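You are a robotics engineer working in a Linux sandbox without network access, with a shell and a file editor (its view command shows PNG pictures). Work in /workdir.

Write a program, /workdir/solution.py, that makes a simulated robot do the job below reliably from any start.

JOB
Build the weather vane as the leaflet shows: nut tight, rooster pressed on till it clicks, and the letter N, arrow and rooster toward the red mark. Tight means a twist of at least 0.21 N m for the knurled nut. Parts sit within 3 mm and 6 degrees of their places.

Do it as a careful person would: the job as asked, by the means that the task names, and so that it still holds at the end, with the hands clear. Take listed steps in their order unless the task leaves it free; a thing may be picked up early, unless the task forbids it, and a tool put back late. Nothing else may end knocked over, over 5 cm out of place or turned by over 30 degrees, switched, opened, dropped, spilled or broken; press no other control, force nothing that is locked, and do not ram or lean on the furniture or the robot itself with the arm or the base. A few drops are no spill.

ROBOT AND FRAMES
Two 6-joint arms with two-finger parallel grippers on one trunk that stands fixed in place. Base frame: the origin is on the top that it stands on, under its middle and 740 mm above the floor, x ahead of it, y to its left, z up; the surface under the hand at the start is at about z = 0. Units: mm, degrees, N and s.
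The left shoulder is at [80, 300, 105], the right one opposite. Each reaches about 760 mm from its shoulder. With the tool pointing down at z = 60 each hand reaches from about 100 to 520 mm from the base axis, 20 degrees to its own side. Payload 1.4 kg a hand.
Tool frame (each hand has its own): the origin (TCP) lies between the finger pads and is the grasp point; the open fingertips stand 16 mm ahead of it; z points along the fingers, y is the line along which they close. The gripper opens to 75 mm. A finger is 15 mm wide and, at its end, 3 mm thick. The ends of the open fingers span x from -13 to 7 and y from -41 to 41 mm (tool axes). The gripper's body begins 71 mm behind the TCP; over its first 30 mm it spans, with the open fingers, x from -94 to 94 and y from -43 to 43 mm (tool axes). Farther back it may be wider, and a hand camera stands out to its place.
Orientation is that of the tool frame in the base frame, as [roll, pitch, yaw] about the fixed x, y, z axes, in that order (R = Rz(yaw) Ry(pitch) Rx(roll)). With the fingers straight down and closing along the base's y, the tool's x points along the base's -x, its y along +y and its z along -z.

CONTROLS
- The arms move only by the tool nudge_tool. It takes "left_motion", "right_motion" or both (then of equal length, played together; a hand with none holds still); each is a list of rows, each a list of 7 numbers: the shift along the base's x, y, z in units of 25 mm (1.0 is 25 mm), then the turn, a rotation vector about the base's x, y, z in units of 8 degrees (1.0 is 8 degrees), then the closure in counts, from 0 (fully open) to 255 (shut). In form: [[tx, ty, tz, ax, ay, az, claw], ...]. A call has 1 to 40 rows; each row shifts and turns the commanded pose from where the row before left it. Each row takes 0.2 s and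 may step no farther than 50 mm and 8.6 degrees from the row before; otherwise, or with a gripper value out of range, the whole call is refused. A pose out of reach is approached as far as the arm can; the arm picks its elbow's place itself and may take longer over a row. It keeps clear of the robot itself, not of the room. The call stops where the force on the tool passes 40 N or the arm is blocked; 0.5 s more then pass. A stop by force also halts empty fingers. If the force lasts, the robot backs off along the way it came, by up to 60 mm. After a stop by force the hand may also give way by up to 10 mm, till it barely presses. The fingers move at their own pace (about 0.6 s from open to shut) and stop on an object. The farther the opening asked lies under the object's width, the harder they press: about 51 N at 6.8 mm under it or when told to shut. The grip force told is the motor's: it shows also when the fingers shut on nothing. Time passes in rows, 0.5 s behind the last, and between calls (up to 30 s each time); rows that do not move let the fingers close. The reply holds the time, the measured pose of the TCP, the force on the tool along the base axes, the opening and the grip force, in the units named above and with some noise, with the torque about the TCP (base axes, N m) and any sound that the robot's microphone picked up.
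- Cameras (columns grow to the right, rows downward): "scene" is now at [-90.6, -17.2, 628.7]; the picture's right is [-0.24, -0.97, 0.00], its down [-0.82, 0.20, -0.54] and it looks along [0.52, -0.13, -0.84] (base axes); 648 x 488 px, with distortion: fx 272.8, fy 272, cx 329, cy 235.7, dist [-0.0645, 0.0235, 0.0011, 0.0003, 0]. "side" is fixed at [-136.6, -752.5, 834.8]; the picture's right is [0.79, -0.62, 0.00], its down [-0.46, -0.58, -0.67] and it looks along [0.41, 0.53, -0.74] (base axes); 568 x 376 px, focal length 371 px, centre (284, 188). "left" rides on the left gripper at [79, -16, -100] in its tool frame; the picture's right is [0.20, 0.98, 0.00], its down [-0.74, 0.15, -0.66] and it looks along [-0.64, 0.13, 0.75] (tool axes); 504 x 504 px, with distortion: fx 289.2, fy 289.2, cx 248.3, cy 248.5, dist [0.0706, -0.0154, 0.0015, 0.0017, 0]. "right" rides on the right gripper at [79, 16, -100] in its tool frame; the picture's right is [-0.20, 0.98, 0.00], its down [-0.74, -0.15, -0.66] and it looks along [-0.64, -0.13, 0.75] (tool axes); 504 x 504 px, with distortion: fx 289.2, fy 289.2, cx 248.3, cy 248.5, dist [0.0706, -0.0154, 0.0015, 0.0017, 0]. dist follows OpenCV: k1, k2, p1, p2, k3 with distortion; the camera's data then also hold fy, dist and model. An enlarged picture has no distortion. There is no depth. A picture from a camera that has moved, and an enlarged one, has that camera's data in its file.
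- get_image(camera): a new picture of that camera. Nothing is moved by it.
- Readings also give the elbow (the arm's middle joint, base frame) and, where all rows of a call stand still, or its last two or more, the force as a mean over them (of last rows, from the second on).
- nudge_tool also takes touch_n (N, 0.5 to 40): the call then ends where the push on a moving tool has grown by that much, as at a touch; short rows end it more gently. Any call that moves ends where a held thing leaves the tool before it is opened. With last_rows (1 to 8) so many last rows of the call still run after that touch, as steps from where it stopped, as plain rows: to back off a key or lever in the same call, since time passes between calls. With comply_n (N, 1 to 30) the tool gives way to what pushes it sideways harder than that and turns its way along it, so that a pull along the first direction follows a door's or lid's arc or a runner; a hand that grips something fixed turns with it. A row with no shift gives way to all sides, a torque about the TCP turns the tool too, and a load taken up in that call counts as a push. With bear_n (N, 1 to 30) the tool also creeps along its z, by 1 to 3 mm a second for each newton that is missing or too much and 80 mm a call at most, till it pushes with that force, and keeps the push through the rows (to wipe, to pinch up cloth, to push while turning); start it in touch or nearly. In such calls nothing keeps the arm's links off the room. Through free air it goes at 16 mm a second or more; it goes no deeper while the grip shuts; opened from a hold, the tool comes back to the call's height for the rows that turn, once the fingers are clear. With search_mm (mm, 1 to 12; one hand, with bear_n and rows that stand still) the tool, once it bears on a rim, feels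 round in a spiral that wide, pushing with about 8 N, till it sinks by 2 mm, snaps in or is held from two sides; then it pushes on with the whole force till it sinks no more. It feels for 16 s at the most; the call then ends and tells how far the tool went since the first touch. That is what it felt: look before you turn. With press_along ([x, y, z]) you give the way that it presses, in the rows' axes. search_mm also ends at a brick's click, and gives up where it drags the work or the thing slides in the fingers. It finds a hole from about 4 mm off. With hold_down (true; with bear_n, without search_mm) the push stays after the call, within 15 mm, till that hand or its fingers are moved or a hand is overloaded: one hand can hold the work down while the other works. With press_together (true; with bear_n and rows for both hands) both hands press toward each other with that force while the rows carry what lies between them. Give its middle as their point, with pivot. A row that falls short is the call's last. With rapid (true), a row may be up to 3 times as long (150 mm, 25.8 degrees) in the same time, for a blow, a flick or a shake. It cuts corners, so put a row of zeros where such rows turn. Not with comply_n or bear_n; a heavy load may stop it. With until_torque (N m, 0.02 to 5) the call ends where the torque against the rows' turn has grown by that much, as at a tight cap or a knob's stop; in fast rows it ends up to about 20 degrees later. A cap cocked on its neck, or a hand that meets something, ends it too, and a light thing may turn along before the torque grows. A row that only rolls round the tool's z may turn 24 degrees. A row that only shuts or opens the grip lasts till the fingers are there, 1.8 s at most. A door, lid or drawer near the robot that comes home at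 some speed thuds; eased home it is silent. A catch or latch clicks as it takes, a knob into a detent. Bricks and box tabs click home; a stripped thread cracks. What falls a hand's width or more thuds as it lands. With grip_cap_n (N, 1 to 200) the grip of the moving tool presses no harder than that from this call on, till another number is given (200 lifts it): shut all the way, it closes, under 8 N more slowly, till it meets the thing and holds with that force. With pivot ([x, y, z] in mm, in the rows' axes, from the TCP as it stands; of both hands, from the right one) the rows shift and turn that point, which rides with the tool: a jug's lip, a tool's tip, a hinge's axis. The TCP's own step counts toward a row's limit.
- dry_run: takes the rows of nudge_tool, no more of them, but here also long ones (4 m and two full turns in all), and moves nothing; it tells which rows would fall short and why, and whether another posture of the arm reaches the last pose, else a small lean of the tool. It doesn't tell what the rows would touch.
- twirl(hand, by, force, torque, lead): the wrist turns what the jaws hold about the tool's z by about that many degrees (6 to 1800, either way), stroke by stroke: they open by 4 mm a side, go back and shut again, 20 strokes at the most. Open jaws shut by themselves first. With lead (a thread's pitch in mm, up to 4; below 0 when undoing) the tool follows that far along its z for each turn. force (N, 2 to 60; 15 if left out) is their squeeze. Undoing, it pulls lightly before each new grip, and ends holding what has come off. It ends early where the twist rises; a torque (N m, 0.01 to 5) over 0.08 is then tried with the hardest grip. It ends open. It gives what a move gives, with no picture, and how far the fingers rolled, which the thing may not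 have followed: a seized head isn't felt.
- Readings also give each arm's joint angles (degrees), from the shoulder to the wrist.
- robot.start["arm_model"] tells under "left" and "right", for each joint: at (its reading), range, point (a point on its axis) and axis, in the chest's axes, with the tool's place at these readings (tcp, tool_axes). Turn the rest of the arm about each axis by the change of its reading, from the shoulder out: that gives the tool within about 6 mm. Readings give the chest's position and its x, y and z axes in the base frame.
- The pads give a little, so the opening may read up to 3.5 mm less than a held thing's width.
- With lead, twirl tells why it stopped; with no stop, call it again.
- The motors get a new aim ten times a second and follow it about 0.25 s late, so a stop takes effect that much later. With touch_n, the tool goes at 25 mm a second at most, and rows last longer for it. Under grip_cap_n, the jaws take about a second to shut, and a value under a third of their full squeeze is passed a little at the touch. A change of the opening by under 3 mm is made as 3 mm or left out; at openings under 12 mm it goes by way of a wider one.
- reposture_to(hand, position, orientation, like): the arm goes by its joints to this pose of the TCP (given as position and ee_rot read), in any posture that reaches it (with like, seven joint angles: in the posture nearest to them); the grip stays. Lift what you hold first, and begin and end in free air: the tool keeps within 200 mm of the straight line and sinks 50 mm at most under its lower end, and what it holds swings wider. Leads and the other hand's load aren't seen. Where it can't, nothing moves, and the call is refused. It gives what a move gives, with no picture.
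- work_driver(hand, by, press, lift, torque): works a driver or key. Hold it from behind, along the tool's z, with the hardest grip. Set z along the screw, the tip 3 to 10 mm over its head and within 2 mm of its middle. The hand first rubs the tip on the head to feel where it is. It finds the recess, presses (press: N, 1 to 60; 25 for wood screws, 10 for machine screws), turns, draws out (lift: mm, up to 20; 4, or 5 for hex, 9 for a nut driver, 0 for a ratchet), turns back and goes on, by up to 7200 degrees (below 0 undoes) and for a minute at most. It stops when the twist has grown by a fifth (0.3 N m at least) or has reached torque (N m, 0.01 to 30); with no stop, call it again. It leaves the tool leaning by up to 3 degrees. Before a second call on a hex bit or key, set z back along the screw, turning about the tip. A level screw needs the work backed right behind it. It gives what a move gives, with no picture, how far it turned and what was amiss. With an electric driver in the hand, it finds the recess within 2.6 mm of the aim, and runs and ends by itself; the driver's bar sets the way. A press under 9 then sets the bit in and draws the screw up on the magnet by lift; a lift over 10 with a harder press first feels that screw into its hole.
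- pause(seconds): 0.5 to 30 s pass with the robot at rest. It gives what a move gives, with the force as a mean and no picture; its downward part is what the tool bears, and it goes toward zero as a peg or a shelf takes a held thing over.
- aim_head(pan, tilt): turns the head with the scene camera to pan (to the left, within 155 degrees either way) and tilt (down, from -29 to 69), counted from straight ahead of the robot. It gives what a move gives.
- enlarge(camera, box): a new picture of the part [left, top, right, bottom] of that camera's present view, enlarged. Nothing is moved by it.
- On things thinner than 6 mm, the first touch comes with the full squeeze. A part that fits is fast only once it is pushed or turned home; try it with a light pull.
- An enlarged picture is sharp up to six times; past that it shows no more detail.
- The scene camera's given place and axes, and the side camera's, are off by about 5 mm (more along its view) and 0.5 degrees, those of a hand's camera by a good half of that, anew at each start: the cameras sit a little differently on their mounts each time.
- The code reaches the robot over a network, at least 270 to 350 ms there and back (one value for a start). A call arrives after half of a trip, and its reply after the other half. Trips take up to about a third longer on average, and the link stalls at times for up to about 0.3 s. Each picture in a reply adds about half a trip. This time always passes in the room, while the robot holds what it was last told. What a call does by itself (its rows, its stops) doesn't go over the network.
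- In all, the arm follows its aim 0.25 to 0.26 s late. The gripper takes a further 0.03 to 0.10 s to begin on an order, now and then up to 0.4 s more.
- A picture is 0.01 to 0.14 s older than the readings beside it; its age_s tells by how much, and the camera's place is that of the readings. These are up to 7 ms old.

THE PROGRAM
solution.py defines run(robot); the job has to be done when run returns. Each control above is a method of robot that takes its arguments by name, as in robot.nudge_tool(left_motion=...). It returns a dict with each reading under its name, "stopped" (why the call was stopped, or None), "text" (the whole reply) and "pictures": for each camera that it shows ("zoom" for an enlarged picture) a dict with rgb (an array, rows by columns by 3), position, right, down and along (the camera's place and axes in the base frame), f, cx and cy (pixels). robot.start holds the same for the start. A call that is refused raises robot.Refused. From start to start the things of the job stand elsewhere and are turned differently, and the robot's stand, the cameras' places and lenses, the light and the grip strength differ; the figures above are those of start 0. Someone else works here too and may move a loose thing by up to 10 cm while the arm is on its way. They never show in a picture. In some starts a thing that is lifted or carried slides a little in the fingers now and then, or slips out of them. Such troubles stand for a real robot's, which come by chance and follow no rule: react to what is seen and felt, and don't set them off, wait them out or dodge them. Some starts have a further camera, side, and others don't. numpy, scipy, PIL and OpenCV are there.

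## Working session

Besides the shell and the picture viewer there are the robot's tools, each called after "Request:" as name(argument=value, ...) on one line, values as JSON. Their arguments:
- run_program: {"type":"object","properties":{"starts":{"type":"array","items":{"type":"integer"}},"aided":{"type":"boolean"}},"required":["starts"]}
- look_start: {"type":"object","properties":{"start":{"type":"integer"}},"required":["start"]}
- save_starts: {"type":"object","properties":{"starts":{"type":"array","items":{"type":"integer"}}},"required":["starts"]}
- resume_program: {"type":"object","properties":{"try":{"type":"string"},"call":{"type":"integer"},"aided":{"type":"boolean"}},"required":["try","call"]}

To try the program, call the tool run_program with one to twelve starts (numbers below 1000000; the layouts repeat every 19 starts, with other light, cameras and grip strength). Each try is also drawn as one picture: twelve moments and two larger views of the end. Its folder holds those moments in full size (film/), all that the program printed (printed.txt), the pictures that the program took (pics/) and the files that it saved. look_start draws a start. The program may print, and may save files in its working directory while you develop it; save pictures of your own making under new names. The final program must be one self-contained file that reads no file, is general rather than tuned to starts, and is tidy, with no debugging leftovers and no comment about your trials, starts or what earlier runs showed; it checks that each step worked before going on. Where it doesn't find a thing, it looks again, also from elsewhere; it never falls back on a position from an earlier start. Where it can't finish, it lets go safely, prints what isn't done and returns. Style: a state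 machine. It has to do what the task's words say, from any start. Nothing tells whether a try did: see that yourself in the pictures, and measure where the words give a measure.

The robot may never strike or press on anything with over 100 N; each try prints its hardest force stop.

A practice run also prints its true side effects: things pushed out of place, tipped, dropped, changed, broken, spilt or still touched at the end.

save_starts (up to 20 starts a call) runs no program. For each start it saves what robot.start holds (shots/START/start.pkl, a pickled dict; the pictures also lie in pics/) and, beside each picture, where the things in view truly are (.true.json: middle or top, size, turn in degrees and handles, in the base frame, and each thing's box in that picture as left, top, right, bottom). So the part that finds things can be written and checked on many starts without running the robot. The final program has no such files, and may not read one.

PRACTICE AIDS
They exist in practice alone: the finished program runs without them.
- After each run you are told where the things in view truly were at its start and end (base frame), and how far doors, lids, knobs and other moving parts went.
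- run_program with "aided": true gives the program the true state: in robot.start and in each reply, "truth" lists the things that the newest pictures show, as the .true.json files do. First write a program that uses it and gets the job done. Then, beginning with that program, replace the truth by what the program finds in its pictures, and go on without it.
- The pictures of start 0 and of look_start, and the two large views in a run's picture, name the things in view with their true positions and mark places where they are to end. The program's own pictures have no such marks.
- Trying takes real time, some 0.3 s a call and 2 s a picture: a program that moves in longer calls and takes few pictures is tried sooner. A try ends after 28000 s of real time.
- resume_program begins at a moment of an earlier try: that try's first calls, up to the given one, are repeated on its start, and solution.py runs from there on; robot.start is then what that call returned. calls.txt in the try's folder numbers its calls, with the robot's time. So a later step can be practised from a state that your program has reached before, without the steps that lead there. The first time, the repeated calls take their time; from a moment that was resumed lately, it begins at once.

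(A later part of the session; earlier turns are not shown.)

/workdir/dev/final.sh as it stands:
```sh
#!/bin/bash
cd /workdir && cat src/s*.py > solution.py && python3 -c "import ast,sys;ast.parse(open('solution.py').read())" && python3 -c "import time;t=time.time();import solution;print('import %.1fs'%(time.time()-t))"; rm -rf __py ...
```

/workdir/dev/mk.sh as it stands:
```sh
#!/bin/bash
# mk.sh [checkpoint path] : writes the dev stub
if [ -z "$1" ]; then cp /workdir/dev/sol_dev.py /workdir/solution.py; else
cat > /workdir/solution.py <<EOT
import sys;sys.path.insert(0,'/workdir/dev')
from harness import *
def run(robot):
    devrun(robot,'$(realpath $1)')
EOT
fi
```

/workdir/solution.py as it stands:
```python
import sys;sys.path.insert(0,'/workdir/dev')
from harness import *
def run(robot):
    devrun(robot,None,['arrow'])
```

```bash
cd /workdir && cat kl.sh sh.sh; grep -n "==\|PLAN\|!!\|HUNT" runs/044_start116/log.txt | cut -c1-220
```

```text
#!/bin/bash
# usage: kl.sh RUN [from-call [to-call]] : log lines; without a range only the key lines
L=/workdir/runs/$1/log.txt
if [ -z "$2" ]; then grep -E '^(==|!!|PLAN|SEAT|NUT|HEADING|HUNT|DROP)' $L | grep -vE '^== (release|check|carry|choose|insert)' | cut -c1-150
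else awk -v a=$2 -v b=${3:-99999} '{ if ($1 ~ /^[#@][0-9]+$/) n=substr($1,2)+0; if (n>=a && n<=b) print }' $L | cut -c1-${4:-210}; fi
#!/bin/bash
# sh.sh RUN from to : compact log
/workdir/kl.sh $1 $2 $3 230 | grep -E '^(OFF|PLAN|==|!!|LOAD|SEAT|#.*(touch|stopped)| @)' | sed -E 's/large ball/Lball/; s/small ball/sball/' | awk '/^ @/{printf "%s %s %s %s|", ($1==p?"":$1),$2,$4,$5; p=$1; next}{print ""; print}' | grep -v '^$' | cut -c1-${4:-230}
1:== wake arrow call 0 t0 real0
4:== survey arrow call 2 t6 real7
51:== choose arrow call 77 t149 real169
52:== pick arrow call 77 t149 real169
53:PLAN arrow left tilt 46 w 21.8 cost 1.1 turn 0 skew 0 -> mast final [354. 223. 193.]
56:!! TROUBLE pick arrow call 79 Trouble('there is no room to take the arrow like this')
57:== recover arrow call 79 t162 real185
60:== choose arrow call 81 t165 real187
61:== pick arrow call 81 t165 real187
62:PLAN arrow left tilt 62 w 21.8 cost 1.8 turn 0 skew 0 -> mast final [357. 222. 193.]
67:!! TROUBLE pick arrow call 85 Trouble('the left arm stopped: stopped in row 14 (left hand): the force on the tool passed its limit at 42 N (the readings are from after the stop); the commanded pose is now the measured
68:== recover arrow call 85 t177 real203
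71:== choose arrow call 87 t180 real206
72:== pick arrow call 87 t180 real206
73:PLAN arrow left tilt 62 w 21.8 cost 3.8 turn 0 skew 0 -> mast final [357. 222. 193.]
85:== carry arrow call 97 t201 real234
88:PLAN arrow left tilt 62 w 21.8 cost 0.1 turn 0 skew None -> mast final [358. 222. 193.]
100:== insert arrow call 104 t225 real289
162:== release arrow call 129 t252 real355
166:== check arrow call 132 t259 real362
172:== choose arrow call 133 t259 real363
173:== finish - call 133 t259 real363
```

```bash
cd /workdir && sed -n 1,100p runs/044_start116/log.txt | cut -c1-250; cat src/s25_parts.py
```

```text
== wake arrow call 0 t0 real0
#1 t3.2 r n12 d[-20. -0.1 139.4 -0.2 -34.7 0.5] c0 -> p[379.3, -297.8, 269.6] F[0.6, -0.1, -0.9] M[0.05, 0.0, -0.02] gap75.0/0 
#2 t6.5 l n12 d[-20. 0.1 138.2 -0.1 -35.1 -0.4] c0 -> p[378.1, 298.7, 269.6] F[-1.4, 0.3, -2.1] M[-0.03, -0.02, -0.04] gap75.0/0 
== survey arrow call 2 t6 real7
 @5 base found 0.64 n941 off[ 5.8 -0.4 -17. 0.5 2.7 3. ] sd[11.6 10.9 10.5 0.5 2.2 3.4] cpu0.3
 @6 holder found 0.62 n439 off[-1. 4.3 -2. -0.1 -0.7 -1.2] sd[9.5 8.4 6.5 0.3 2.1 3.4] cpu0.2
 @7 cross found 0.82 n500 off[-5.8 4.7 0. 0. -0.1 0.2] sd[9.2 7.9 6.2 0.3 2.1 3.4] cpu0.2
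 @8 arrow found 0.13 n718 off[-0.9 -0.6 -2. 5.4 2.1 -3.6] sd[9.3 8. 6.2 3.2 3.4 3.8] cpu0.2
 @9 arrow found 0.87 n684 off[-6. 2.6 -1.3 -0.8 2.6 0.2] sd[9.1 7.8 6.1 3.2 3.4 3.8] cpu0.2
 @10 large ball found 0.12 n312 off[ 0.4 -2.9 5.1 0.2 0. 0. ] sd[8.9 7.4 5.9 0.3 2.1 3.4] cpu0.1
 @11 small ball found 0.85 n259 off[ 2.2 6.9 -6.3 -0.1 -0.7 -1.1] sd[8.9 7.4 5.9 0.3 2.1 3.4] cpu0.1
 @12 sleeve found 0.96 n238 off[ 5.6 3.1 -3.1 0. 0. 0. ] sd[8.8 7.4 5.8 0.2 2.1 3.4] cpu0.1
 @13 nut found 0.85 n197 off[-12.4 13.6 -10.1 0. -0.3 -0.7] sd[8.8 7.7 6.1 0.2 2.1 3.4] cpu0.1
#18 t28.0 r n9 d[-133.3 -157.8 20.1 -2.7 -7.8 -40.1] c0 -> p[246.4, -455.0, 289.9] F[-0.3, -0.2, -1.2] M[-0.03, -0.02, 0.04] gap75.0/0 
#19 t30.7 l n9 d[-132.4 156.5 19.8 2.6 -7.5 40. ] c0 -> p[245.0, 455.6, 289.4] F[0.3, -0.1, 0.9] M[0.02, -0.01, 0.04] gap75.0/0 
#26 t43.7 r n14 d[ 173.6 356.4 -100.2 2. 20. 67.5] c0 -> p[419.8, -98.9, 190.7] F[-1.1, -1.2, -0.7] M[0.02, -0.01, 0.06] gap75.0/0 
#28 t48.0 r n12 d[ 70.5 -317. 119.2 2.5 -22.2 -42.7] c0 -> p[490.3, -415.9, 309.7] F[3.2, -1.1, 4.2] M[0.01, 0.05, -0.03] gap75.0/0 
#29 t50.9 l n10 d[245.6 -40.1 20.7 0.7 -1.8 -25.2] c0 -> p[489.9, 414.2, 309.2] F[-1.8, -0.4, -2.2] M[-0.03, 0.02, 0.01] gap75.0/0 
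#36 t62.9 l n10 d[-244.4 41.3 -20.1 -0.6 1.8 25.4] c0 -> p[246.8, 457.3, 291.2] F[1.5, -0.3, 1.4] M[0.01, 0.0, 0.0] gap75.0/0 
#37 t66.3 r n12 d[ -62.8 332.4 -119.3 -2.8 21.8 44.1] c0 -> p[426.2, -83.7, 190.0] F[1.7, 0.7, 1.4] M[-0.02, 0.03, -0.01] gap75.0/0 
#39 t71.8 r n19 d[-283.8 -444.3 99.1 -6.2 -17. -99.2] c0 -> p[143.4, -528.2, 288.5] F[-0.3, -0.6, 2.0] M[0.02, 0.02, 0.01] gap75.0/0 
#40 t73.7 l n5 d[-47.9 41.1 -1.5 -0.4 0.2 14.6] c0 -> p[199.3, 497.6, 289.4] F[-0.3, -0.7, -0.8] M[0.01, -0.02, 0.01] gap75.0/0 
#47 t84.4 l n5 d[ 46.1 -42.1 -0.1 0.2 -0.3 -14.8] c0 -> p[245.3, 455.4, 289.6] F[-0.5, -0.3, 0.4] M[0.01, -0.03, -0.03] gap75.0/0 
#48 t89.2 r n19 d[287.7 443.5 -98.4 6.3 17.3 98.8] c0 -> p[430.6, -84.5, 190.5] F[-2.3, -2.4, -1.3] M[0.07, 0.03, 0.02] gap75.0/0 
#50 t95.0 r n20 d[-260.1 -474.9 -38.6 -9.2 -9.6 -128.2] c0 -> p[171.4, -558.5, 151.3] F[0.7, 0.0, 1.2] M[0.0, 0.01, 0.04] gap75.0/0 
#52 t100.6 r n19 d[-106.6 61.6 11.1 30.6 36.6 110.7] c0 -> p[64.5, -497.7, 163.4] F[1.0, -1.1, 0.5] M[-0.02, 0.0, -0.02] gap75.0/0 
 @54 large ball found 0.97 n209 off[ 3.2 5.3 2.6 -0.5 -3.9 -1. ] sd[19.7 15.1 13.3 2.8 4. 4.2] cpu0.1
#55 t107.0 r n20 d[280.2 474.3 -8.8 17.8 -10.3 25.7] c0 -> p[344.6, -23.3, 154.4] F[-1.6, -1.7, -1.1] M[0.0, -0.01, 0.0] gap75.0/0 
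 @56 other found 0.91 n240 off[-0.1 -0.4 0.2 -0.1 -0.6 -0.3] sd[2.8 2.8 4.3 0.5 0.5 0.5] cpu0.2
 @57 base found 0.70 n952 off[ 6. -9.6 -2.1 0.9 1. 2.3] sd[12.9 8.2 8.1 1.1 2.4 2.1] cpu0.2
#58 t111.2 r n8 d[ 4.1 34.5 -28. 1.5 3.6 -36. ] c0 -> p[348.3, 11.9, 126.5] F[-1.8, -2.6, -1.4] M[0.01, -0.02, -0.01] gap75.0/0 
 @59 base found 0.71 n918 off[-2. -1.9 -0. -0.2 0.3 0. ] sd[2.2 1.9 2.3 0.5 0.4 0.4] cpu0.2
#60 t114.9 r n9 d[-51.8 -76.9 -20.2 13.7 -29.9 32.8] c0 -> p[297.0, -65.7, 105.1] F[0.3, 1.4, 0.8] M[0.01, 0.01, -0.02] gap75.0/0 
 @61 base found 0.56 n500 off[ 0.1 6.2 -3.2 -0.7 -0.2 -0.6] sd[2. 2.5 3.3 0.4 0.4 0.6] cpu0.1
#62 t118.8 r n11 d[103.9 18.5 10.8 -18.7 6.3 54.3] c0 -> p[401.1, -47.4, 117.5] F[-2.4, -0.9, -0.8] M[0.0, 0.0, -0.01] gap75.0/0 
 @63 base found 0.62 n868 off[-0. -0.8 1.5 -1. 0.2 0.2] sd[2.5 2. 2.5 0.5 0.4 0.4] cpu0.2
#64 t122.1 r n8 d[-26.5 25.4 7.3 -11.4 4.1 -34.5] c0 -> p[374.9, -21.1, 124.4] F[0.0, 0.4, 0.2] M[0.05, -0.01, 0.03] gap75.0/0 
 @65 base found 0.62 n927 off[ 1.7 -0.5 -0. 0.4 0.2 0.1] sd[1.4 1.4 1.7 0.3 0.3 0.3] cpu0.2
#66 t127.3 r n17 d[-123.5 -434.4 173.1 4.1 -26.2 -102.1] c0 -> p[251.7, -454.4, 296.8] F[0.2, -0.8, 1.0] M[-0.01, 0.0, 0.04] gap75.0/0 
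#67 t132.3 l n19 d[ 90.6 -416.4 -145. 5.8 23.9 -82.7] c0 -> p[335.2, 38.2, 143.9] F[-2.2, 1.7, -1.4] M[-0.06, 0.0, 0.0] gap75.0/0 
 @68 other found 0.91 n240 off[-0.7 1.3 -4. -0.1 0.5 0.4] sd[2.9 2.9 5. 0.5 0.5 0.5] cpu0.2
 @69 base found 0.74 n933 off[ 7.5 -11.9 -6.8 4.4 0.7 -4.8] sd[19.2 19.9 12.1 3. 2.9 2.8] cpu0.3
#70 t136.8 l n10 d[ 53.1 21.4 -21.7 -3.8 6. -50.8] c0 -> p[387.9, 60.4, 122.3] F[-0.1, 0.0, 0.3] M[0.05, -0.04, 0.02] gap75.0/0 
 @71 base found 0.76 n887 off[-2.1 -0.1 -0.4 0.6 -0.8 -0.9] sd[3.6 2.8 3.1 0.7 0.5 0.6] cpu0.2
#72 t140.8 l n11 d[-65.8 6.5 -43.5 -24.3 -13.9 52.5] c0 -> p[323.2, 67.0, 78.4] F[0.7, -0.4, -0.4] M[0.03, 0.02, 0.01] gap75.0/0 
 @73 base found 0.60 n500 off[-3.6 -2.4 4.7 -0.4 -0.4 -0.5] sd[2.2 2.6 3.5 0.4 0.5 0.5] cpu0.2
#74 t145.1 l n12 d[ 19.7 -64.3 44.5 14.7 31.8 53.7] c0 -> p[342.0, 2.5, 123.7] F[-2.2, 2.7, -2.4] M[-0.05, -0.02, 0.0] gap75.0/0 
 @75 base found 0.81 n498 off[-0.8 1.8 0.5 -0.3 -0.1 0.1] sd[2.6 2.2 2.6 0.5 0.4 0.5] cpu0.2
#76 t148.9 l n10 d[ 5.3 39.8 -0.5 -5.7 0.3 -55. ] c0 -> p[347.5, 43.1, 122.2] F[1.1, -0.6, 1.0] M[0.01, 0.02, -0.01] gap75.0/0 
 @77 base found 0.73 n498 off[ 1.8 0.8 -0.5 0.3 0.2 -0. ] sd[1.5 1.5 1.8 0.3 0.3 0.3] cpu0.1
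== choose arrow call 77 t149 real169
== pick arrow call 77 t149 real169
PLAN arrow left tilt 46 w 21.8 cost 1.1 turn 0 skew 0 -> mast final [354. 223. 193.]
#78 t162.3 l n29 d[159.9 238. 20.5 -41.8 -21.2 15.9] c99 -> p[508.4, 279.9, 145.1] F[-4.0, -1.3, -0.8] M[0.03, -0.05, 0.06] gap46.0/0 
 @79 arrow found 0.84 n573 off[-9.8 0.7 14.8 0.4 -1.1 0. ] sd[4.7 3.1 4.8 0.6 0.9 0.6] cpu0.1
!! TROUBLE pick arrow call 79 Trouble('there is no room to take the arrow like this')
== recover arrow call 79 t162 real185
#80 t164.0 r n1 d[ 0. 0. -1.1 -0.3 0.1 0.1] c0 -> p[250.9, -455.4, 295.3] F[0.3, -0.3, 2.5] M[-0.01, 0.02, -0.04] gap75.0/0 
#81 t165.1 l n1 d[ 0.5 -1.5 2. 0.1 -0.5 -0.2] c99 -> p[508.7, 279.1, 145.7] F[-4.4, -0.5, -1.6] M[0.05, 0.0, 0.0] gap46.0/0 
== choose arrow call 81 t165 real187
== pick arrow call 81 t165 real187
PLAN arrow left tilt 62 w 21.8 cost 1.8 turn 0 skew 0 -> mast final [357. 222. 193.]
#82 t170.3 l n4 d[ 2.1 -5.5 33.3 -8. -12.8 0.3] c99 -> p[510.1, 272.9, 177.8] F[2.5, -0.6, 0.7] M[-0.02, 0.03, 0.03] gap46.0/0 
#83 t172.9 l n8 d[-51.9 -5.1 -35.2 19. 31.2 1.6] c0 -> p[458.0, 268.2, 143.8] F[-2.4, 0.1, -1.6] M[0.01, 0.01, 0.0] gap75.0/0 
 @84 arrow found 0.87 n718 off[-1.6 0.4 1.5 0. -0.1 0.2] sd[1.6 1.5 2. 0.5 0.4 0.4] cpu0.1
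#85 t177.4 l n15 d[ 51.3 4.7 -85.5 -18.6 -30.7 -1.5] c99 -> p[553.0, 268.0, 167.1] F[-1.5, -0.5, -0.2] M[-0.03, -0.08, -0.03] gap46.0/0 stops so far: 1, the hardest at 42 N | stopped in row 14 (left hand): the force on the tool passed its limit at 42
!! TROUBLE pick arrow call 85 Trouble('the left arm stopped: stopped in row 14 (left hand): the force on the tool passed its limit at 42 N (the readings are from after the stop); the commanded pose is now the measured one')
== recover arrow call 85 t177 real203
#86 t178.5 r n1 d[-0.8 -0.6 -1.9 0.1 0.2 -0.2] c0 -> p[249.9, -455.8, 293.2] F[-0.2, -0.5, -2.4] M[-0.02, -0.02, 0.01] gap75.0/0 stops so far: 1, the hardest at 42 N
#87 t180.0 l n3 d[-4.4 0.5 -8.3 0.2 2.3 0.1] c99 -> p[544.4, 270.2, 148.5] F[-0.7, -0.2, -1.2] M[-0.06, 0.03, 0.0] gap46.0/0 stops so far: 1, the hardest at 42 N
== choose arrow call 87 t180 real206
== pick arrow call 87 t180 real206
PLAN arrow left tilt 62 w 21.8 cost 3.8 turn 0 skew 0 -> mast final [357. 222. 193.]
#88 t185.0 l n4 d[-33.8 3.2 29.6 0.9 13.4 -0.4] c99 -> p[511.2, 273.5, 175.1] F[-0.6, -0.7, -1.8] M[0.0, -0.05, 0.03] gap46.0/0 stops so far: 1, the hardest at 42 N
#89 t187.7 l n8 d[-52.1 -7.1 -32.4 19.3 30.6 0.8] c0 -> p[458.1, 266.4, 144.8] F[-1.0, -0.5, -1.6] M[-0.01, 0.01, -0.02] gap75.0/0 stops so far: 1, the hardest at 42 N
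 @90 arrow found 0.86 n718 off[ 0.1 -0.1 0.3 0. 0. 0.1] sd[0.4 0.6 1.5 0.4 0.3 0.2] cpu0.1
#91 t192.3 l n15 d[ 51.3 6.2 -86.5 -19.2 -30.6 -1.1] c99 -> p[508.7, 273.0, 58.3] F[-0.5, 0.1, 1.4] M[0.02, 0.0, -0.02] gap46.0/0 stops so far: 1, the hardest at 42 N
 @92 arrow found 0.86 n564 off[-1.7 0.2 1.6 0.2 -0. -0.4] sd[2.2 2. 2.5 0.5 0.4 0.5] cpu0.2
#93 t195.0 l n5 d[ 20.6 -13.4 -12.7 -0.7 0.3 -0.1] c99 -> p[528.6, 259.9, 45.1] F[-0.8, -0.6, -0.4] M[0.0, -0.01, -0.03] gap46.0/0 stops so far: 1, the hardest at 42 N
 @94 arrow found 0.80 n567 off[-0.5 -0.1 0.5 0.2 -0.1 -0. ] sd[0.5 0.6 1. 0.4 0.3 0.2] cpu0.1
 @94 arrow found 0.81 n570 off[-0.5 -0. 0.2 0.8 -0. 0. ] sd[3.9 1.9 4.1 4. 4. 4. ] cpu0.2
#95 t197.8 l n5 d[ 18.5 -11.7 -11.1 0.4 -0.2 0. ] c99 -> p[547.5, 248.4, 33.3] F[-2.2, 1.1, 0.9] M[-0.01, 0.04, -0.02] gap46.0/0 stops so far: 1, the hardest at 42 N
#96 t199.1 l n1 d[0. 0. 0. 0. 0. 0.] c255 {'grip_cap_n': 200} -> p[548.3, 249.0, 33.1] F[-1.54, -0.07, 0.11] M[0.01, -0.01, 0.0] gap21.3/55 stops so far: 1, the hardest at 42 N
#97 t201.4 l n7 d[ 2.1 0.6 16.2 -0.2 -0.4 0. ] c255 -> p[548.3, 249.1, 45.2] F[0.6, -0.1, -2.2] M[0.0, -0.03, 0.01] gap21.3/55 stops so far: 1, the hardest at 42 N
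== carry arrow call 97 t201 real234
 @98 arrow found 0.81 n501 off[ 0.3 -0.4 0.2 -0.5 -0.1 -0. ] sd[0.9 0.8 1. 1.5 0.8 0.8] cpu0.2
LOAD True [-1.41 0.16 -0.36 0.46 -0.09 0.14]
PLAN arrow left tilt 62 w 21.8 cost 0.1 turn 0 skew None -> mast final [358. 222. 193.]
#99 t209.9 l n5 d[-23.6 15.1 49. -0.2 -0.1 0. ] c255 -> p[525.3, 264.4, 95.6] F[1.8, 0.5, -0.4] M[0.0, 0.0, 0.07] gap21.3/55 stops so far: 1, the hardest at 42 N
#100 t216.0 l n26 d[-176.3 -38.4 166.9 2.4 -1.4 23.3] c255 -> p[348.3, 226.9, 263.6] F[-0.5, -0.3, 0.0] M[0.04, 0.04, 0.05] gap21.3/55 stops so far: 1, the hardest at 42 N
 @101 mast found 0.55 n76 off[-2.3 3.3 -5.2 -1. -0.3 -0.7] sd[4.2 2.4 4.3 1.6 2.1 1.6] cpu0.1
 @101 mast found 0.57 n77 off[-2.9 1.6 -3.9 0. 0.2 -0.9] sd[5.1 3.8 5.2 1.8 2.6 1.8] cpu0.1
 @101 arrow found 0.80 n316 off[-0. 0. -0.4 0. -0.3 -0.1] sd[0.2 0.3 0.7 0.7 0.3 0.2] cpu0.0
#102 t221.8 r n19 d[-59.3 537.7 15. 4.1 -8.5 86.2] c0 -> p[190.4, 80.6, 307.9] F[0.0, -1.5, -2.1] M[-0.06, 0.01, 0.05] gap75.0/0 stops so far: 1, the hardest at 42 N
 @103 mast found 0.72 n90 off[ 4.7 -1. 0. 0.1 0.2 -0.6] sd[4.6 2.7 4.8 1.6 2.2 1.6] cpu0.1
 @103 mast found 0.72 n90 off[ 5. -0.9 0.2 -0.2 0.2 -0.5] sd[5.5 4. 5.6 1.8 2.6 1.8] cpu0.1
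 @103 arrow found 0.79 n391 off[ 6.8 1.3 2. -0.4 -0.2 -0.3] sd[2.7 2.2 2.9 0.6 0.5 0.6] cpu0.1
 @103 arrow found 0.78 n391 off[ 6.7 1.5 1.1 -0.6 -0.3 -0.5] sd[3.3 3.3 3.4 2.9 1.7 3.2] cpu0.2
#104 t225.3 r n7 d[ 92. -58. 0.7 1. -2.5 30.2] c0 -> p[283.2, 23.3, 308.4] F[-0.7, -1.1, -0.9] M[0.0, -0.01, -0.03] gap75.0/0 stops so far: 1, the hardest at 42 N
== insert arrow call 104 t225 real289
# ---------------------------------------------------------------- the kit, the room and the hand

def outline(text):
    return np.array(text.split(), float).reshape(-1, 2)


LETTER_OUTLINES = {
    "S": outline("""-14.5 13.7 -14.5 10.3 -7 4.7 8.4 4.5 15.2 11.8 11.8 22.7 -5.8 29.1 -7 32.9 -3.1 36.5 4.1 36.5 10.5 32.4
        13.6 33.6 14.2 36.9 6.6 42.4 -6 42.5 -13.6 35.4 -10.3 24.1 6.7 18.2 8.4 13.7 4.8 10 -4.1 10.1 -11.1 15.1"""),
    "N": outline("""-15 5.7 -12 4.3 -9 5.7 -9 30.3 9.6 5.5 12 4.3 15 5.7 15 40.9 12 42.3 9 40.9 9 16.3 -9.6 41.1
        -12 42.3 -15 40.9"""),
    "W": outline("""-11.8 4.7 -6.2 4.7 0 21.7 6.2 4.7 11.8 4.7 20.2 40.6 17.5 42.6 14.2 41.9 8.4 17.4 2.8 32.4 -2.8 32.4
        -8.4 17.4 -14.2 41.9 -17.5 42.6 -20.2 40.6"""),
    "E": outline("""-13.2 7.6 -11.7 6.1 13.4 6.1 14.8 9.1 13.4 12.1 -7.2 12.1 -7.2 21.6 9.2 21.6 10.5 24.6 9.2 27.6 -7.2 27.6
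        -7.2 37.1 13.4 37.1 14.8 40.1 13.4 43.1 -11.7 43.1 -13.2 41.6""")}
ROOSTER_BODY = outline("""-5.6 23.1 10.2 23.1 25.3 33.1 31.3 48.1 30.5 49.2 33.3 79.6 42.7 81.2 32.1 85.5 28.5 90.3
    20.5 89.2 9.6 56.3 -10.4 53.9 -20.8 76.6 -29.2 84.5 -36.4 75.9 -35.2 56 -22.4 39 -19.5 32.2""")
ROOSTER_TAIL = outline("""-20.7 76.3 -34.9 93.5 -49.7 90.7 -59.5 76.9 -57.4 73.4 -53.4 72.4 -44.8 83.9 -37.6 84.4
    -31.2 76.3 -34.4 75.1 -41.8 79.3 -44.3 78.7 -54.9 68.2 -58.5 53.6 -55.2 50.8 -51.3 51.2 -47.6 64.4 -41.8 70.2
    -33.4 64.5 -33.1 61.5 -41.6 63.3 -43.2 62 -50.2 51.5 -50.3 38.5 -46.5 36.8 -42.5 38.4 -42.4 49 -38.5 54.7
    -28.8 51.7""")
ROOSTER_COMB = outline("18.5 86.4 15.5 96.3 22.1 91.8 23.4 100.4 28.2 89.7 33 97.4 32.3 86.5")
ROOSTER_LEG = outline("-5.4 22.4 -6.7 15.3 -4.9 4.1 -0.8 4 -2.8 15 -1 23.7")
ROOSTER_WATTLE = outline("30.6 70.8 34.1 68.1 37.4 73.3 32.3 78")
RED_MARK = outline("41 20.2 41 -20.2 81.8 0")
SHEET = pose(rx(62))
SLOTS = {"mast": shift(80, 45, 43.3), "rooster": shift(-50, 45, 26), "S": shift(-90, -45, 26), "N": shift(-30, -45, 26),
         "W": shift(30, -45, 26), "E": shift(90, -45, 26)}


def square(side):
    return rectangle(side, side)


def tenon(shape, length, width, depth, chamfer, colour):
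    return shape.loft([(rectangle(length - 2 * chamfer, width - 2 * chamfer), -depth),
                       (rectangle(length, width), chamfer - depth), (rectangle(length, width), 0)], colour)


def base_shape():
    shape = Shape(2).box(169.4, 129.5, 0, 14, WOOD).box(69.6, 69.6, 14, 19, BLACK).box(25.6, 25.6, 19, 55.5, BLACK)
    for x, y in square(2):
        shape.lathe([(4.2, 14), (4.2, 15.4)], STEEL, shift(72.5 * x, 52.3 * y), False)
        shape.lathe([(4.5, 19), (4.5, 20.2)], STEEL, shift(26.2 * x, 26.2 * y), False)
    return shape.mark(square(15.6), 55.5, BLACK).mark(RED_MARK, 14, RED)


def holder_shape():
    shape = Shape(2).box(249.4, 149.8, 0, 8, WOOD)
    for name, slot in SLOTS.items():
        length, width = {"mast": (29, 29), "rooster": (32, 24)}.get(name, (28, 24))
        shape.box(length, width, 8, slot[2, 3], WOOD, *slot[:2, 3])
    return shape.mark(square(14.3), 0, WOOD, SLOTS["mast"])


def mast_shape():
    shape = tenon(Shape(1.5), 11.6, 11.6, 32.2, 2, STEEL).lathe([(14, 0), (14, 5.2)], STEEL)
    shape.loft([(square(11.5), 5.2), (square(11.5), 126), (square(8.2), 128.3)], STEEL)
    return shape.lathe([(3.75, 128.3), (3.75, 146.6)], STEEL).lathe([(3.05, 146.6), (3.05, 173.7), (1.45, 176)], STEEL)


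def cross_shape():
    shape = Shape(1.5).box(24.8, 24.8, 0, 24, BLACK).mark(square(13.3), 24, BLACK)
    for turn in (pose(rz(angle)) for angle in range(0, 360, 90)):
        shape.box(64, 7.7, 0.3, 7.6, BLACK, 44.4, frame=turn).box(17.6, 13.6, 0, 18, BLACK, 85.2, frame=turn)
        shape.mark(rectangle(14.8, 10.8, 85.2), 18, BLACK, turn)
    return shape


def letter_shape(name):
    shape = tenon(Shape(1), 10, 6, 13, 1.2, BRASS).box(29.8, 6.6, 0, 4.9, BRASS)
    return shape.prism(LETTER_OUTLINES[name], -2.95, 2.95, BRASS, UPRIGHT)


def arrow_shape():
    shape = Shape(1.5).lathe([(10.85, 0), (10.85, 31.8)], BLACK).box(21.8, 13.6, 31.8, 46, BLACK)
    for ends in ((-64.8, -10.4), (10.4, 92.6)):
        shape.lathe([(3.8, x) for x in ends], BLACK, pose(ry(90), 24 * UP))
    shape.mark(rectangle(16.5, 8.3), 46, BLACK).prism(outline("92.6 8.2 135.5 24.1 92.6 40"), -3.7, 3.7, BLACK, UPRIGHT)
    tail = outline("-64.8 27.5 -77.8 43 -122 43 -106 24.1 -122 5.2 -77.8 5.2 -64.8 20.7")
    return shape.prism(tail, -2, 2, BLACK, UPRIGHT)


def rooster_shape():
    shape = tenon(Shape(1.5), 14, 6, 12, 1.2, COPPER).box(25.9, 7.2, 0, 4, COPPER)
    for plate, half, colour in ((ROOSTER_BODY, 3.95, COPPER), (ROOSTER_TAIL, 2.45, COPPER), (ROOSTER_LEG, 2.45, COPPER),
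                                (ROOSTER_LEG + (10, 0), 2.45, COPPER), (ROOSTER_COMB, 1.85, RED), (ROOSTER_WATTLE, 1.85, RED)):
        shape.prism(plate, -half, half, colour, UPRIGHT)
    return shape


def finger_shape(gap):
    """The blades of both fingers, in the tool frame."""
    shape = Shape(1.5)
    for side in (1, -1):
        sections = []
        for z, near, far, back, thick in ((-46, 10.9, -47.5, 4, 26), (-20.2, 8.1, -31.7, 10, 5.7), (15, 4.7, -6.4, 5.9, 2.5)):
            corners = np.array([(far, 0), (near, 0), (back, thick), (far + 1, thick)]) + (0, gap / 2)
            sections.append(((corners * (1, side))[::side], z))
        shape.loft(sections, BLACK)
    shape.sharp = shape.sharp[shape.sharp[:, 2] > -35]
    return shape


def hand_faces(hand, gap):
    """A slightly generous hull of the hand and its camera, which hides things from other cameras."""
    shape = Shape(100).box(108, 92, -105, -66, BLACK, -42).box(72, 72, -215, -105, BLACK, -44)
    shape.box(34, 34, -118, -84, BLACK, 79, 16 * SIDE[hand]).box(80, 22, -140, -112, BLACK, 28, 8 * SIDE[hand])
    for side in (1, -1):
        sections = (108, 28, -42, 13, -66), (62, 27, -19, 13, -45), (43, 7, -12, 3, -19), (15, 4, -1, 1.6, 16)
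        shape.loft([(rectangle(length, width, x, side * (gap / 2 + y)), z) for length, width, x, y, z in sections], BLACK)
    return shape.faces


ARM_FACES = (Shape(100).box(95, 95, -60, 310, BLACK).faces, Shape(100).box(95, 85, -45, 280, BLACK, -48).faces,
             Shape(100).box(125, 75, -110, 20, BLACK, 30).faces)
SHAPES = {
    "base": base_shape(), "holder": holder_shape(), "mast": mast_shape(), "cross": cross_shape(),
    "sleeve": Shape(1, True).lathe([(14, 0), (14, 25)], BLACK).bore(9.3, 25, BLACK),
    "large ball": Shape(1, True).ball(28, 50.2, COPPER).bore(9.25, 50.2, COPPER),
    "small ball": Shape(1, True).ball(20, 31.8, COPPER).bore(9.15, 31.8, COPPER),
    "nut": Shape(1, True).lathe([(15.35, 0), (15.35, 14)], BRASS).bore(4.2, 14, BRASS),
    "arrow": arrow_shape(), "rooster": rooster_shape(), **{name: letter_shape(name) for name in LETTER_OUTLINES},
    "can": Shape(50).box(250, 160, 0, 205, GREEN, 20).box(270, 40, 0, 305, GREEN, 20).box(220, 50, 20, 305, GREEN, -205),
    "leaflet": Shape(50).box(430, 305, -20, 5, WOOD, 0, 148, SHEET),
    "stand": Shape(2).box(70, 60, 0, 10, WOOD).lathe([(3, 10), (3, 32)], STEEL)}
```

```bash
cd /workdir && dev/mk.sh && cat solution.py
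```

```text
import sys;sys.path.insert(0,'/workdir/dev')
from harness import *
def run(robot):
    devrun(robot)
```

Request:
run_program(starts=[116,135,122,123])

```text
start 116: the program ran to its end; ended at 1569 s after 709 calls; force stops 0; side effects: none; picture: runs/045_start116/film.png
truly, at the start (base frame, mm): vane mast middle [355.0, 221.0, 115.0], turned -100.0 degrees; spacer sleeve middle [550.0, 65.0, 13.0], turned -175.0 degrees; large copper ball middle [116.0, -426.0, 25.0], turned 173.0 degrees; compass cross middle [353.0, -260.0, 12.0], turned -10.0 degrees; north letter middle [285.0, 345.0, 41.0], turned -100.0 degrees; east letter middle [264.0, 226.0, 41.0], turned -100.0 degrees; south letter middle [295.0, 404.0, 41.0], turned -100.0 degrees; west letter middle [275.0, 285.0, 41.0], turned -100.0 degrees; small copper ball middle [537.0, -60.0, 16.0], turned 86.0 degrees; vane arrow middle [548.0, 236.0, 24.0], turned -122.0 degrees; knurled nut middle [455.0, -481.0, 7.0], turned 153.0 degrees; copper rooster middle [378.0, 358.0, 70.0], turned -100.0 degrees; letter holder middle [324.0, 307.0, 22.0], turned -100.0 degrees; arrow stand middle [527.0, 189.0, 16.0], turned -105.0 degrees; weather vane leaflet middle [667.0, -368.0, 133.0], turned -92.0 degrees; porch watering can middle [740.0, 400.0, 151.0], turned -85.0 degrees
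truly, at the end (base frame, mm): vane mast middle [390.0, 0.0, 128.0], turned -180.0 degrees; spacer sleeve middle [390.0, 0.0, 73.0], turned 167.0 degrees; large copper ball middle [390.0, 0.0, 111.0], turned -146.0 degrees; compass cross middle [390.0, 0.0, 148.0], turned -1.0 degrees; north letter middle [389.0, -85.0, 169.0], turned -91.0 degrees; east letter middle [305.0, 1.0, 169.0], turned -1.0 degrees; south letter middle [391.0, 85.0, 169.0], turned -91.0 degrees; west letter middle [475.0, -1.0, 169.0], turned 180.0 degrees; small copper ball middle [390.0, 0.0, 176.0], turned 114.0 degrees; vane arrow middle [390.0, -7.0, 229.0], turned -89.0 degrees; knurled nut middle [390.0, 0.0, 199.0], turned -166.0 degrees; copper rooster middle [390.0, 9.0, 296.0], turned -89.0 degrees; letter holder middle [324.0, 308.0, 22.0], turned -100.0 degrees
base -90.5 calls 709 real 3144

start 135: the program ran to its end; ended at 1648 s after 762 calls; force stops 0; side effects: none; picture: runs/045_start135/film.png
truly, at the start (base frame, mm): vane mast middle [355.0, 221.0, 115.0], turned -100.0 degrees; spacer sleeve middle [550.0, 65.0, 13.0], turned -175.0 degrees; large copper ball middle [116.0, -426.0, 25.0], turned 173.0 degrees; compass cross middle [353.0, -260.0, 12.0], turned -10.0 degrees; north letter middle [285.0, 345.0, 41.0], turned -100.0 degrees; east letter middle [264.0, 226.0, 41.0], turned -100.0 degrees; south letter middle [295.0, 404.0, 41.0], turned -100.0 degrees; west letter middle [275.0, 285.0, 41.0], turned -100.0 degrees; small copper ball middle [537.0, -60.0, 16.0], turned 86.0 degrees; vane arrow middle [548.0, 236.0, 24.0], turned -122.0 degrees; knurled nut middle [455.0, -481.0, 7.0], turned 153.0 degrees; copper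 rooster middle [378.0, 358.0, 70.0], turned -100.0 degrees; letter holder middle [324.0, 307.0, 22.0], turned -100.0 degrees; arrow stand middle [527.0, 189.0, 16.0], turned -105.0 degrees; weather vane leaflet middle [667.0, -368.0, 133.0], turned -92.0 degrees; porch watering can middle [740.0, 400.0, 151.0], turned -85.0 degrees
truly, at the end (base frame, mm): vane mast middle [390.0, 0.0, 128.0], turned -180.0 degrees; spacer sleeve middle [390.0, 0.0, 73.0], turned 169.0 degrees; large copper ball middle [390.0, 0.0, 111.0], turned -108.0 degrees; compass cross middle [390.0, 0.0, 148.0], turned 0.0 degrees; north letter middle [390.0, -85.0, 169.0], turned -90.0 degrees; east letter middle [305.0, 0.0, 169.0], turned 0.0 degrees; south letter middle [390.0, 85.0, 169.0], turned -90.0 degrees; west letter middle [475.0, 0.0, 169.0], turned -180.0 degrees; small copper ball middle [389.0, 0.0, 176.0], turned 93.0 degrees; vane arrow middle [390.0, -6.0, 229.0], turned -90.0 degrees; knurled nut middle [390.0, 0.0, 199.0], turned -150.0 degrees; copper rooster middle [390.0, 9.0, 296.0], turned -90.0 degrees; letter holder middle [325.0, 307.0, 22.0], turned -100.0 degrees
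carry: the cross slipped out of the fingers
base -91.2 calls 762 real 3275

start 122: the program ran to its end; ended at 1499 s after 677 calls; force stops 0; side effects: none; picture: runs/045_start122/film.png
truly, at the start (base frame, mm): vane mast middle [366.0, 111.0, 115.0], turned -84.0 degrees; spacer sleeve middle [389.0, -513.0, 13.0], turned -149.0 degrees; large copper ball middle [171.0, -436.0, 25.0], turned 154.0 degrees; compass cross middle [452.0, -281.0, 12.0], turned -39.0 degrees; north letter middle [265.0, 211.0, 41.0], turned -84.0 degrees; east letter middle [278.0, 92.0, 41.0], turned -84.0 degrees; south letter middle [258.0, 270.0, 41.0], turned -84.0 degrees; west letter middle [271.0, 151.0, 41.0], turned -84.0 degrees; small copper ball middle [154.0, -322.0, 16.0], turned 61.0 degrees; vane arrow middle [315.0, 12.0, 23.0], turned -176.0 degrees; knurled nut middle [253.0, -275.0, 7.0], turned -66.0 degrees; copper rooster middle [351.0, 250.0, 70.0], turned -84.0 degrees; letter holder middle [313.0, 186.0, 22.0], turned -84.0 degrees; arrow stand middle [500.0, 170.0, 16.0], turned -90.0 degrees; weather vane leaflet middle [698.0, -452.0, 133.0], turned -90.0 degrees; porch watering can middle [740.0, 300.0, 151.0], turned -85.0 degrees
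truly, at the end (base frame, mm): vane mast middle [390.0, -100.0, 128.0], turned -180.0 degrees; spacer sleeve middle [390.0, -100.0, 73.0], turned -81.0 degrees; large copper ball middle [390.0, -100.0, 111.0], turned 163.0 degrees; compass cross middle [390.0, -100.0, 148.0], turned 0.0 degrees; north letter middle [390.0, -185.0, 169.0], turned -90.0 degrees; east letter middle [305.0, -100.0, 169.0], turned 0.0 degrees; south letter middle [390.0, -15.0, 169.0], turned -90.0 degrees; west letter middle [475.0, -100.0, 169.0], turned -180.0 degrees; small copper ball middle [390.0, -100.0, 176.0], turned 74.0 degrees; vane arrow middle [390.0, -107.0, 229.0], turned -90.0 degrees; knurled nut middle [390.0, -100.0, 199.0], turned -30.0 degrees; copper rooster middle [390.0, -91.0, 296.0], turned -90.0 degrees; letter holder middle [313.0, 186.0, 22.0], turned -84.0 degrees
carry: the small ball slipped out of the fingers
pick: the rooster is not where it was
base -90.1 calls 677 real 2975

start 123: the program ran to its end; ended at 1234 s after 589 calls; force stops 0; side effects: none; picture: runs/045_start123/film.png
truly, at the start (base frame, mm): vane mast middle [366.0, 63.0, 115.0], turned -77.0 degrees; spacer sleeve middle [275.0, -77.0, 13.0], turned -78.0 degrees; large copper ball middle [307.0, -560.0, 25.0], turned -151.0 degrees; compass cross middle [288.0, -260.0, 12.0], turned 33.0 degrees; north letter middle [253.0, 149.0, 41.0], turned -77.0 degrees; east letter middle [281.0, 32.0, 41.0], turned -77.0 degrees; south letter middle [239.0, 207.0, 41.0], turned -77.0 degrees; west letter middle [267.0, 90.0, 41.0], turned -77.0 degrees; small copper ball middle [461.0, -396.0, 16.0], turned -63.0 degrees; vane arrow middle [491.0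, 136.0, 23.0], turned 109.0 degrees; knurled nut middle [261.0, -434.0, 7.0], turned -79.0 degrees; copper rooster middle [334.0, 198.0, 70.0], turned -77.0 degrees; letter holder middle [304.0, 130.0, 22.0], turned -77.0 degrees; weather vane leaflet middle [670.0, -293.0, 133.0], turned -104.0 degrees; arrow stand middle [543.0, 85.0, 16.0], turned -71.0 degrees; porch watering can middle [740.0, 300.0, 151.0], turned -85.0 degrees
truly, at the end (base frame, mm): vane mast middle [390.0, -100.0, 128.0], turned -89.0 degrees; spacer sleeve middle [390.0, -99.0, 73.0], turned -112.0 degrees; large copper ball middle [390.0, -100.0, 111.0], turned -105.0 degrees; compass cross middle [390.0, -100.0, 148.0], turned 90.0 degrees; north letter middle [389.0, -185.0, 169.0], turned -91.0 degrees; east letter middle [305.0, -99.0, 169.0], turned 0.0 degrees; south letter middle [391.0, -15.0, 169.0], turned -91.0 degrees; west letter middle [475.0, -101.0, 169.0], turned 179.0 degrees; small copper ball middle [390.0, -100.0, 176.0], turned -22.0 degrees; vane arrow middle [391.0, -106.0, 229.0], turned -89.0 degrees; knurled nut middle [390.0, -100.0, 199.0], turned -8.0 degrees; copper rooster middle [390.0, -91.0, 296.0], turned -89.0 degrees; letter holder middle [304.0, 130.0, 22.0], turned -77.0 degrees
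base -90.9 calls 589 real 2544
```

```bash
cd /workdir; for r in 045_start116 045_start135; do echo $r; ./kl.sh $r | grep -n -A14 "pick arrow" | grep -v NUT | head -24; ls runs/$r/ck_*arrow*; done; cat src/s10_geom.py | sed -n 60,168p
```

```text
045_start116
66:== pick arrow call 577 t1234 real2425
67-== shove arrow call 577 t1234 real2431
68-PLAN shove left 0
69-== find arrow call 585 t1276 real2493
70-HUNT site call 591 2 [531. 207. 0.] 0.81 [578. 283. 0.] up [ 0.03 -0. 1. ] yaw -122
71-HUNT site call 593 3 [531. 207. 0.] 0.82 [578. 283. 0.] up [ 0.03 -0.01 1. ] yaw -122
72-HUNT sure True [578.4 283.2 0.1] up [ 0.03 -0.01 1. ] low -0.3
73:== pick arrow call 594 t1300 real2565
74-PLAN arrow left tilt 46 w 21.8 cost 0.3 turn 345 skew 0 -> mast final [390. -0. 207.]
75-PLAN arrow left tilt 46 w 21.8 cost 0.2 turn 345 skew None -> mast final [390. -0. 207.]
76-SEAT arrow [ 0.2 0.38 -1.12 -0.12 0.18 -15.1 ] mast -2.0 cross -0.3 arrow -17.1
77-== offer_arrow rooster call 626 t1378 real2723
78-HEADING arrow -17.1 call 626
79-HEADING arrow -17.1 call 626
80-HEADING arrow -101.9 call 636
81-HEADING arrow -123.2 call 644
82-== pick rooster call 644 t1424 real2825
83-PLAN rooster left tilt 48 w 8 cost 1.0 turn 0 skew 0 -> arrow final [391. -0. 251.]
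84-PLAN rooster left tilt 48 w 8 cost 0.0 turn 0 skew None -> arrow final [391. -0. 251.]
85-== click rooster call 670 t1475 real2927
86-SEAT rooster [-0.28 -0.04 -0.16 -0.84 -0.16 -1.76] mast -2.1 cross -0.5 arrow -122.8
87-== point rooster call 680 t1493 real2995
runs/045_start116/ck_0577_choose_arrow.pkl
runs/045_start116/ck_0585_choose_arrow.pkl
runs/045_start116/ck_0594_choose_arrow.pkl
runs/045_start116/ck_0606_insert_arrow.pkl
runs/045_start116/ck_0626_choose_arrow.pkl
045_start135
75:== pick arrow call 646 t1370 real2659
76-PLAN arrow left tilt 42 w 21.8 cost 1.0 turn 330 skew 0 -> mast final [392. -6. 206.]
77-PLAN arrow left tilt 42 w 21.8 cost 0.3 turn 330 skew None -> mast final [392. -6. 206.]
78-SEAT arrow [ 0.28 0.47 -0.7 -0.26 0.15 -30.52] mast -0.5 cross -0.0 arrow -31.0
79-== offer_arrow rooster call 674 t1431 real2812
80-HEADING arrow -31.0 call 674
81-HEADING arrow -31.0 call 674
82-HEADING arrow -101.0 call 683
83-HEADING arrow -122.9 call 691
84-== pick rooster call 691 t1495 real2946
85-PLAN rooster left tilt 48 w 8 cost 1.1 turn 0 skew 0 -> arrow final [393. -6. 251.]
86-PLAN rooster left tilt 48 w 8 cost 0.1 turn 0 skew None -> arrow final [393. -6. 251.]
87-== click rooster call 720 t1549 real3057
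88-SEAT rooster [ 0.34 -0.02 -0.08 -1. -0.02 -1.15] mast -3.3 cross -0.2 arrow -122.8
89-== point rooster call 730 t1567 real3128
runs/045_start135/ck_0646_choose_arrow.pkl
runs/045_start135/ck_0660_insert_arrow.pkl
runs/045_start135/ck_0674_choose_arrow.pkl

def twist(six):
    """The pose made of a shift (mm) and a rotation vector (degrees)."""
    return pose(from_rotvec(six[3:]), six[:3])


def moved(m, six):
    """Pose m shifted along, and turned on the spot about, the outer frame's axes."""
    return pose(from_rotvec(six[3:]) @ m[:3, :3], m[:3, 3] + six[:3])


def difference(a, b):
    """The six numbers for which moved(b, six) is a."""
    return np.r_[a[:3, 3] - b[:3, 3], to_rotvec(a[:3, :3] @ b[:3, :3].T)]


def norm(v):
    return np.linalg.norm(v, axis=-1)


def unit(v):
    v = np.asarray(v, float)
    return v / np.maximum(norm(v), 1e-9)[..., None]


def dot(a, b):
    return (a * b).sum(-1)


def wrap(angle, period=360):
    return (angle + period / 2) % period - period / 2


def heading(m):
    return np.arctan2(m[1, 0], m[0, 0]) / DEG


def lean(m):
    return np.arccos(np.clip(m[2, 2], -1, 1)) / DEG


# ---------------------------------------------------------------- arm kinematics

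FINGERS_DOWN = np.diag([-1.0, 1.0, -1.0])
SIDE = {"right": 1, "left": -1}
SHOULDER = {hand: np.array([60.0, -300.0 * side, 105.0]) for hand, side in SIDE.items()}
UPPER_ARM = np.array([0.0, 0.0, 264.0])
FOREARM = np.array([-60.0, 0.0, 245.0])
WRIST = np.array([0.0, 0.0, -73.9])
HAND = np.array([44.0, 0.0, 166.3])
STIFFNESS = np.array([500, 500, 500, 10, 10, 10])  # N m to the radian
LIMITS = {hand: np.array([sorted((-148 * side, 173 * side)), (-88, 118), (2, 175), (-88, 88), (-88, 88), (-118, 118)], float)
          for hand, side in SIDE.items()}


def tool_pose(at, yaw=0.0, tilt=0.0):
    """Fingers down, closing level; a positive tilt swings the fingertips toward yaw and lowers the camera."""
    return pose(rz(yaw) @ ry(-tilt) @ FINGERS_DOWN, at)


def links(hand, q):
    """Origin and axes of upper arm, forearm, wrist and tool; q may hold many sets of joint angles."""
    q = np.asarray(q, float)
    base = rz(q[..., 0])
    upper = base @ ry(q[..., 1])
    fore = upper @ ry(q[..., 2])
    wrist = fore @ ry(q[..., 3] - 180)
    tool = wrist @ rx(q[..., 4]) @ rz(q[..., 5]) @ FINGERS_DOWN
    shoulder = SHOULDER[hand] + 20 * base[..., 0]
    elbow = shoulder + upper @ UPPER_ARM
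    joint = elbow + fore @ FOREARM
    return (shoulder, upper), (elbow, fore), (joint, wrist), (joint + wrist @ WRIST + tool @ HAND, tool)


def forward(hand, q):
    at, rot = links(hand, q)[3]
    return pose(rot, at)


def backward(hand, m):
    """Joint angles that put the tool at pose m (or at many poses); where the arm is too short it is fully stretched."""
    joint = m[..., :3, 3] - m[..., :3, :3] @ HAND - SHOULDER[hand]
    swing = np.arctan2(joint[..., 1], joint[..., 0]) / DEG
    rot = rz(-swing) @ m[..., :3, :3] @ FINGERS_DOWN
    pitch = np.arctan2(rot[..., 0, 2], rot[..., 2, 2]) / DEG
    wrist = ry(pitch) @ WRIST
    out, up = norm(joint[..., :2]) - 20 - wrist[..., 0], joint[..., 2] - wrist[..., 2]
    a, b = norm(UPPER_ARM), norm(FOREARM)
    bend = np.arccos(np.clip((out * out + up * up - a * a - b * b) / (2 * a * b), -1, 1))
    shoulder = (np.arctan2(out, up) - np.arctan2(b * np.sin(bend), a + b * np.cos(bend))) / DEG
    elbow = (bend - np.arctan2(FOREARM[0], FOREARM[2])) / DEG
    return np.stack([swing, shoulder, elbow, pitch + 180 - shoulder - elbow, np.arcsin(np.clip(-rot[..., 1, 2], -1, 1)) / DEG,
                     np.arctan2(rot[..., 1, 0], rot[..., 1, 1]) / DEG], -1)


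def give(hand, q, point):
    """Degrees by which the joints' aims must lead for each newton pressed down at a point (given in the tool's frame)."""
    at, rot = links(hand, q[..., None, :] + np.r_[np.zeros((1, 6)), 0.01 * np.eye(6)])[3]
    height = at[..., 2] + dot(rot[..., 2, :], point[..., None, :])
    return (height[..., :1] - height[..., 1:]) / 0.01 / 1000 / DEG ** 2 / STIFFNESS


def joint_room(hand, q):
    """Degrees left to the nearest joint limit; the elbow keeps away from full stretch, the wrist from over the shoulder."""
    limbs, pitches = np.array([UPPER_ARM, FOREARM, -WRIST]), np.cumsum(q[..., 1:4], -1) * DEG
    out = np.cos(pitches) @ limbs[:, 0] + np.sin(pitches) @ limbs[:, 2]
    return np.min([(q - LIMITS[hand][:, 0]).min(-1), (LIMITS[hand][:, 1] - q).min(-1), q[..., 2] - 28, out / 3 - 8], 0)
```

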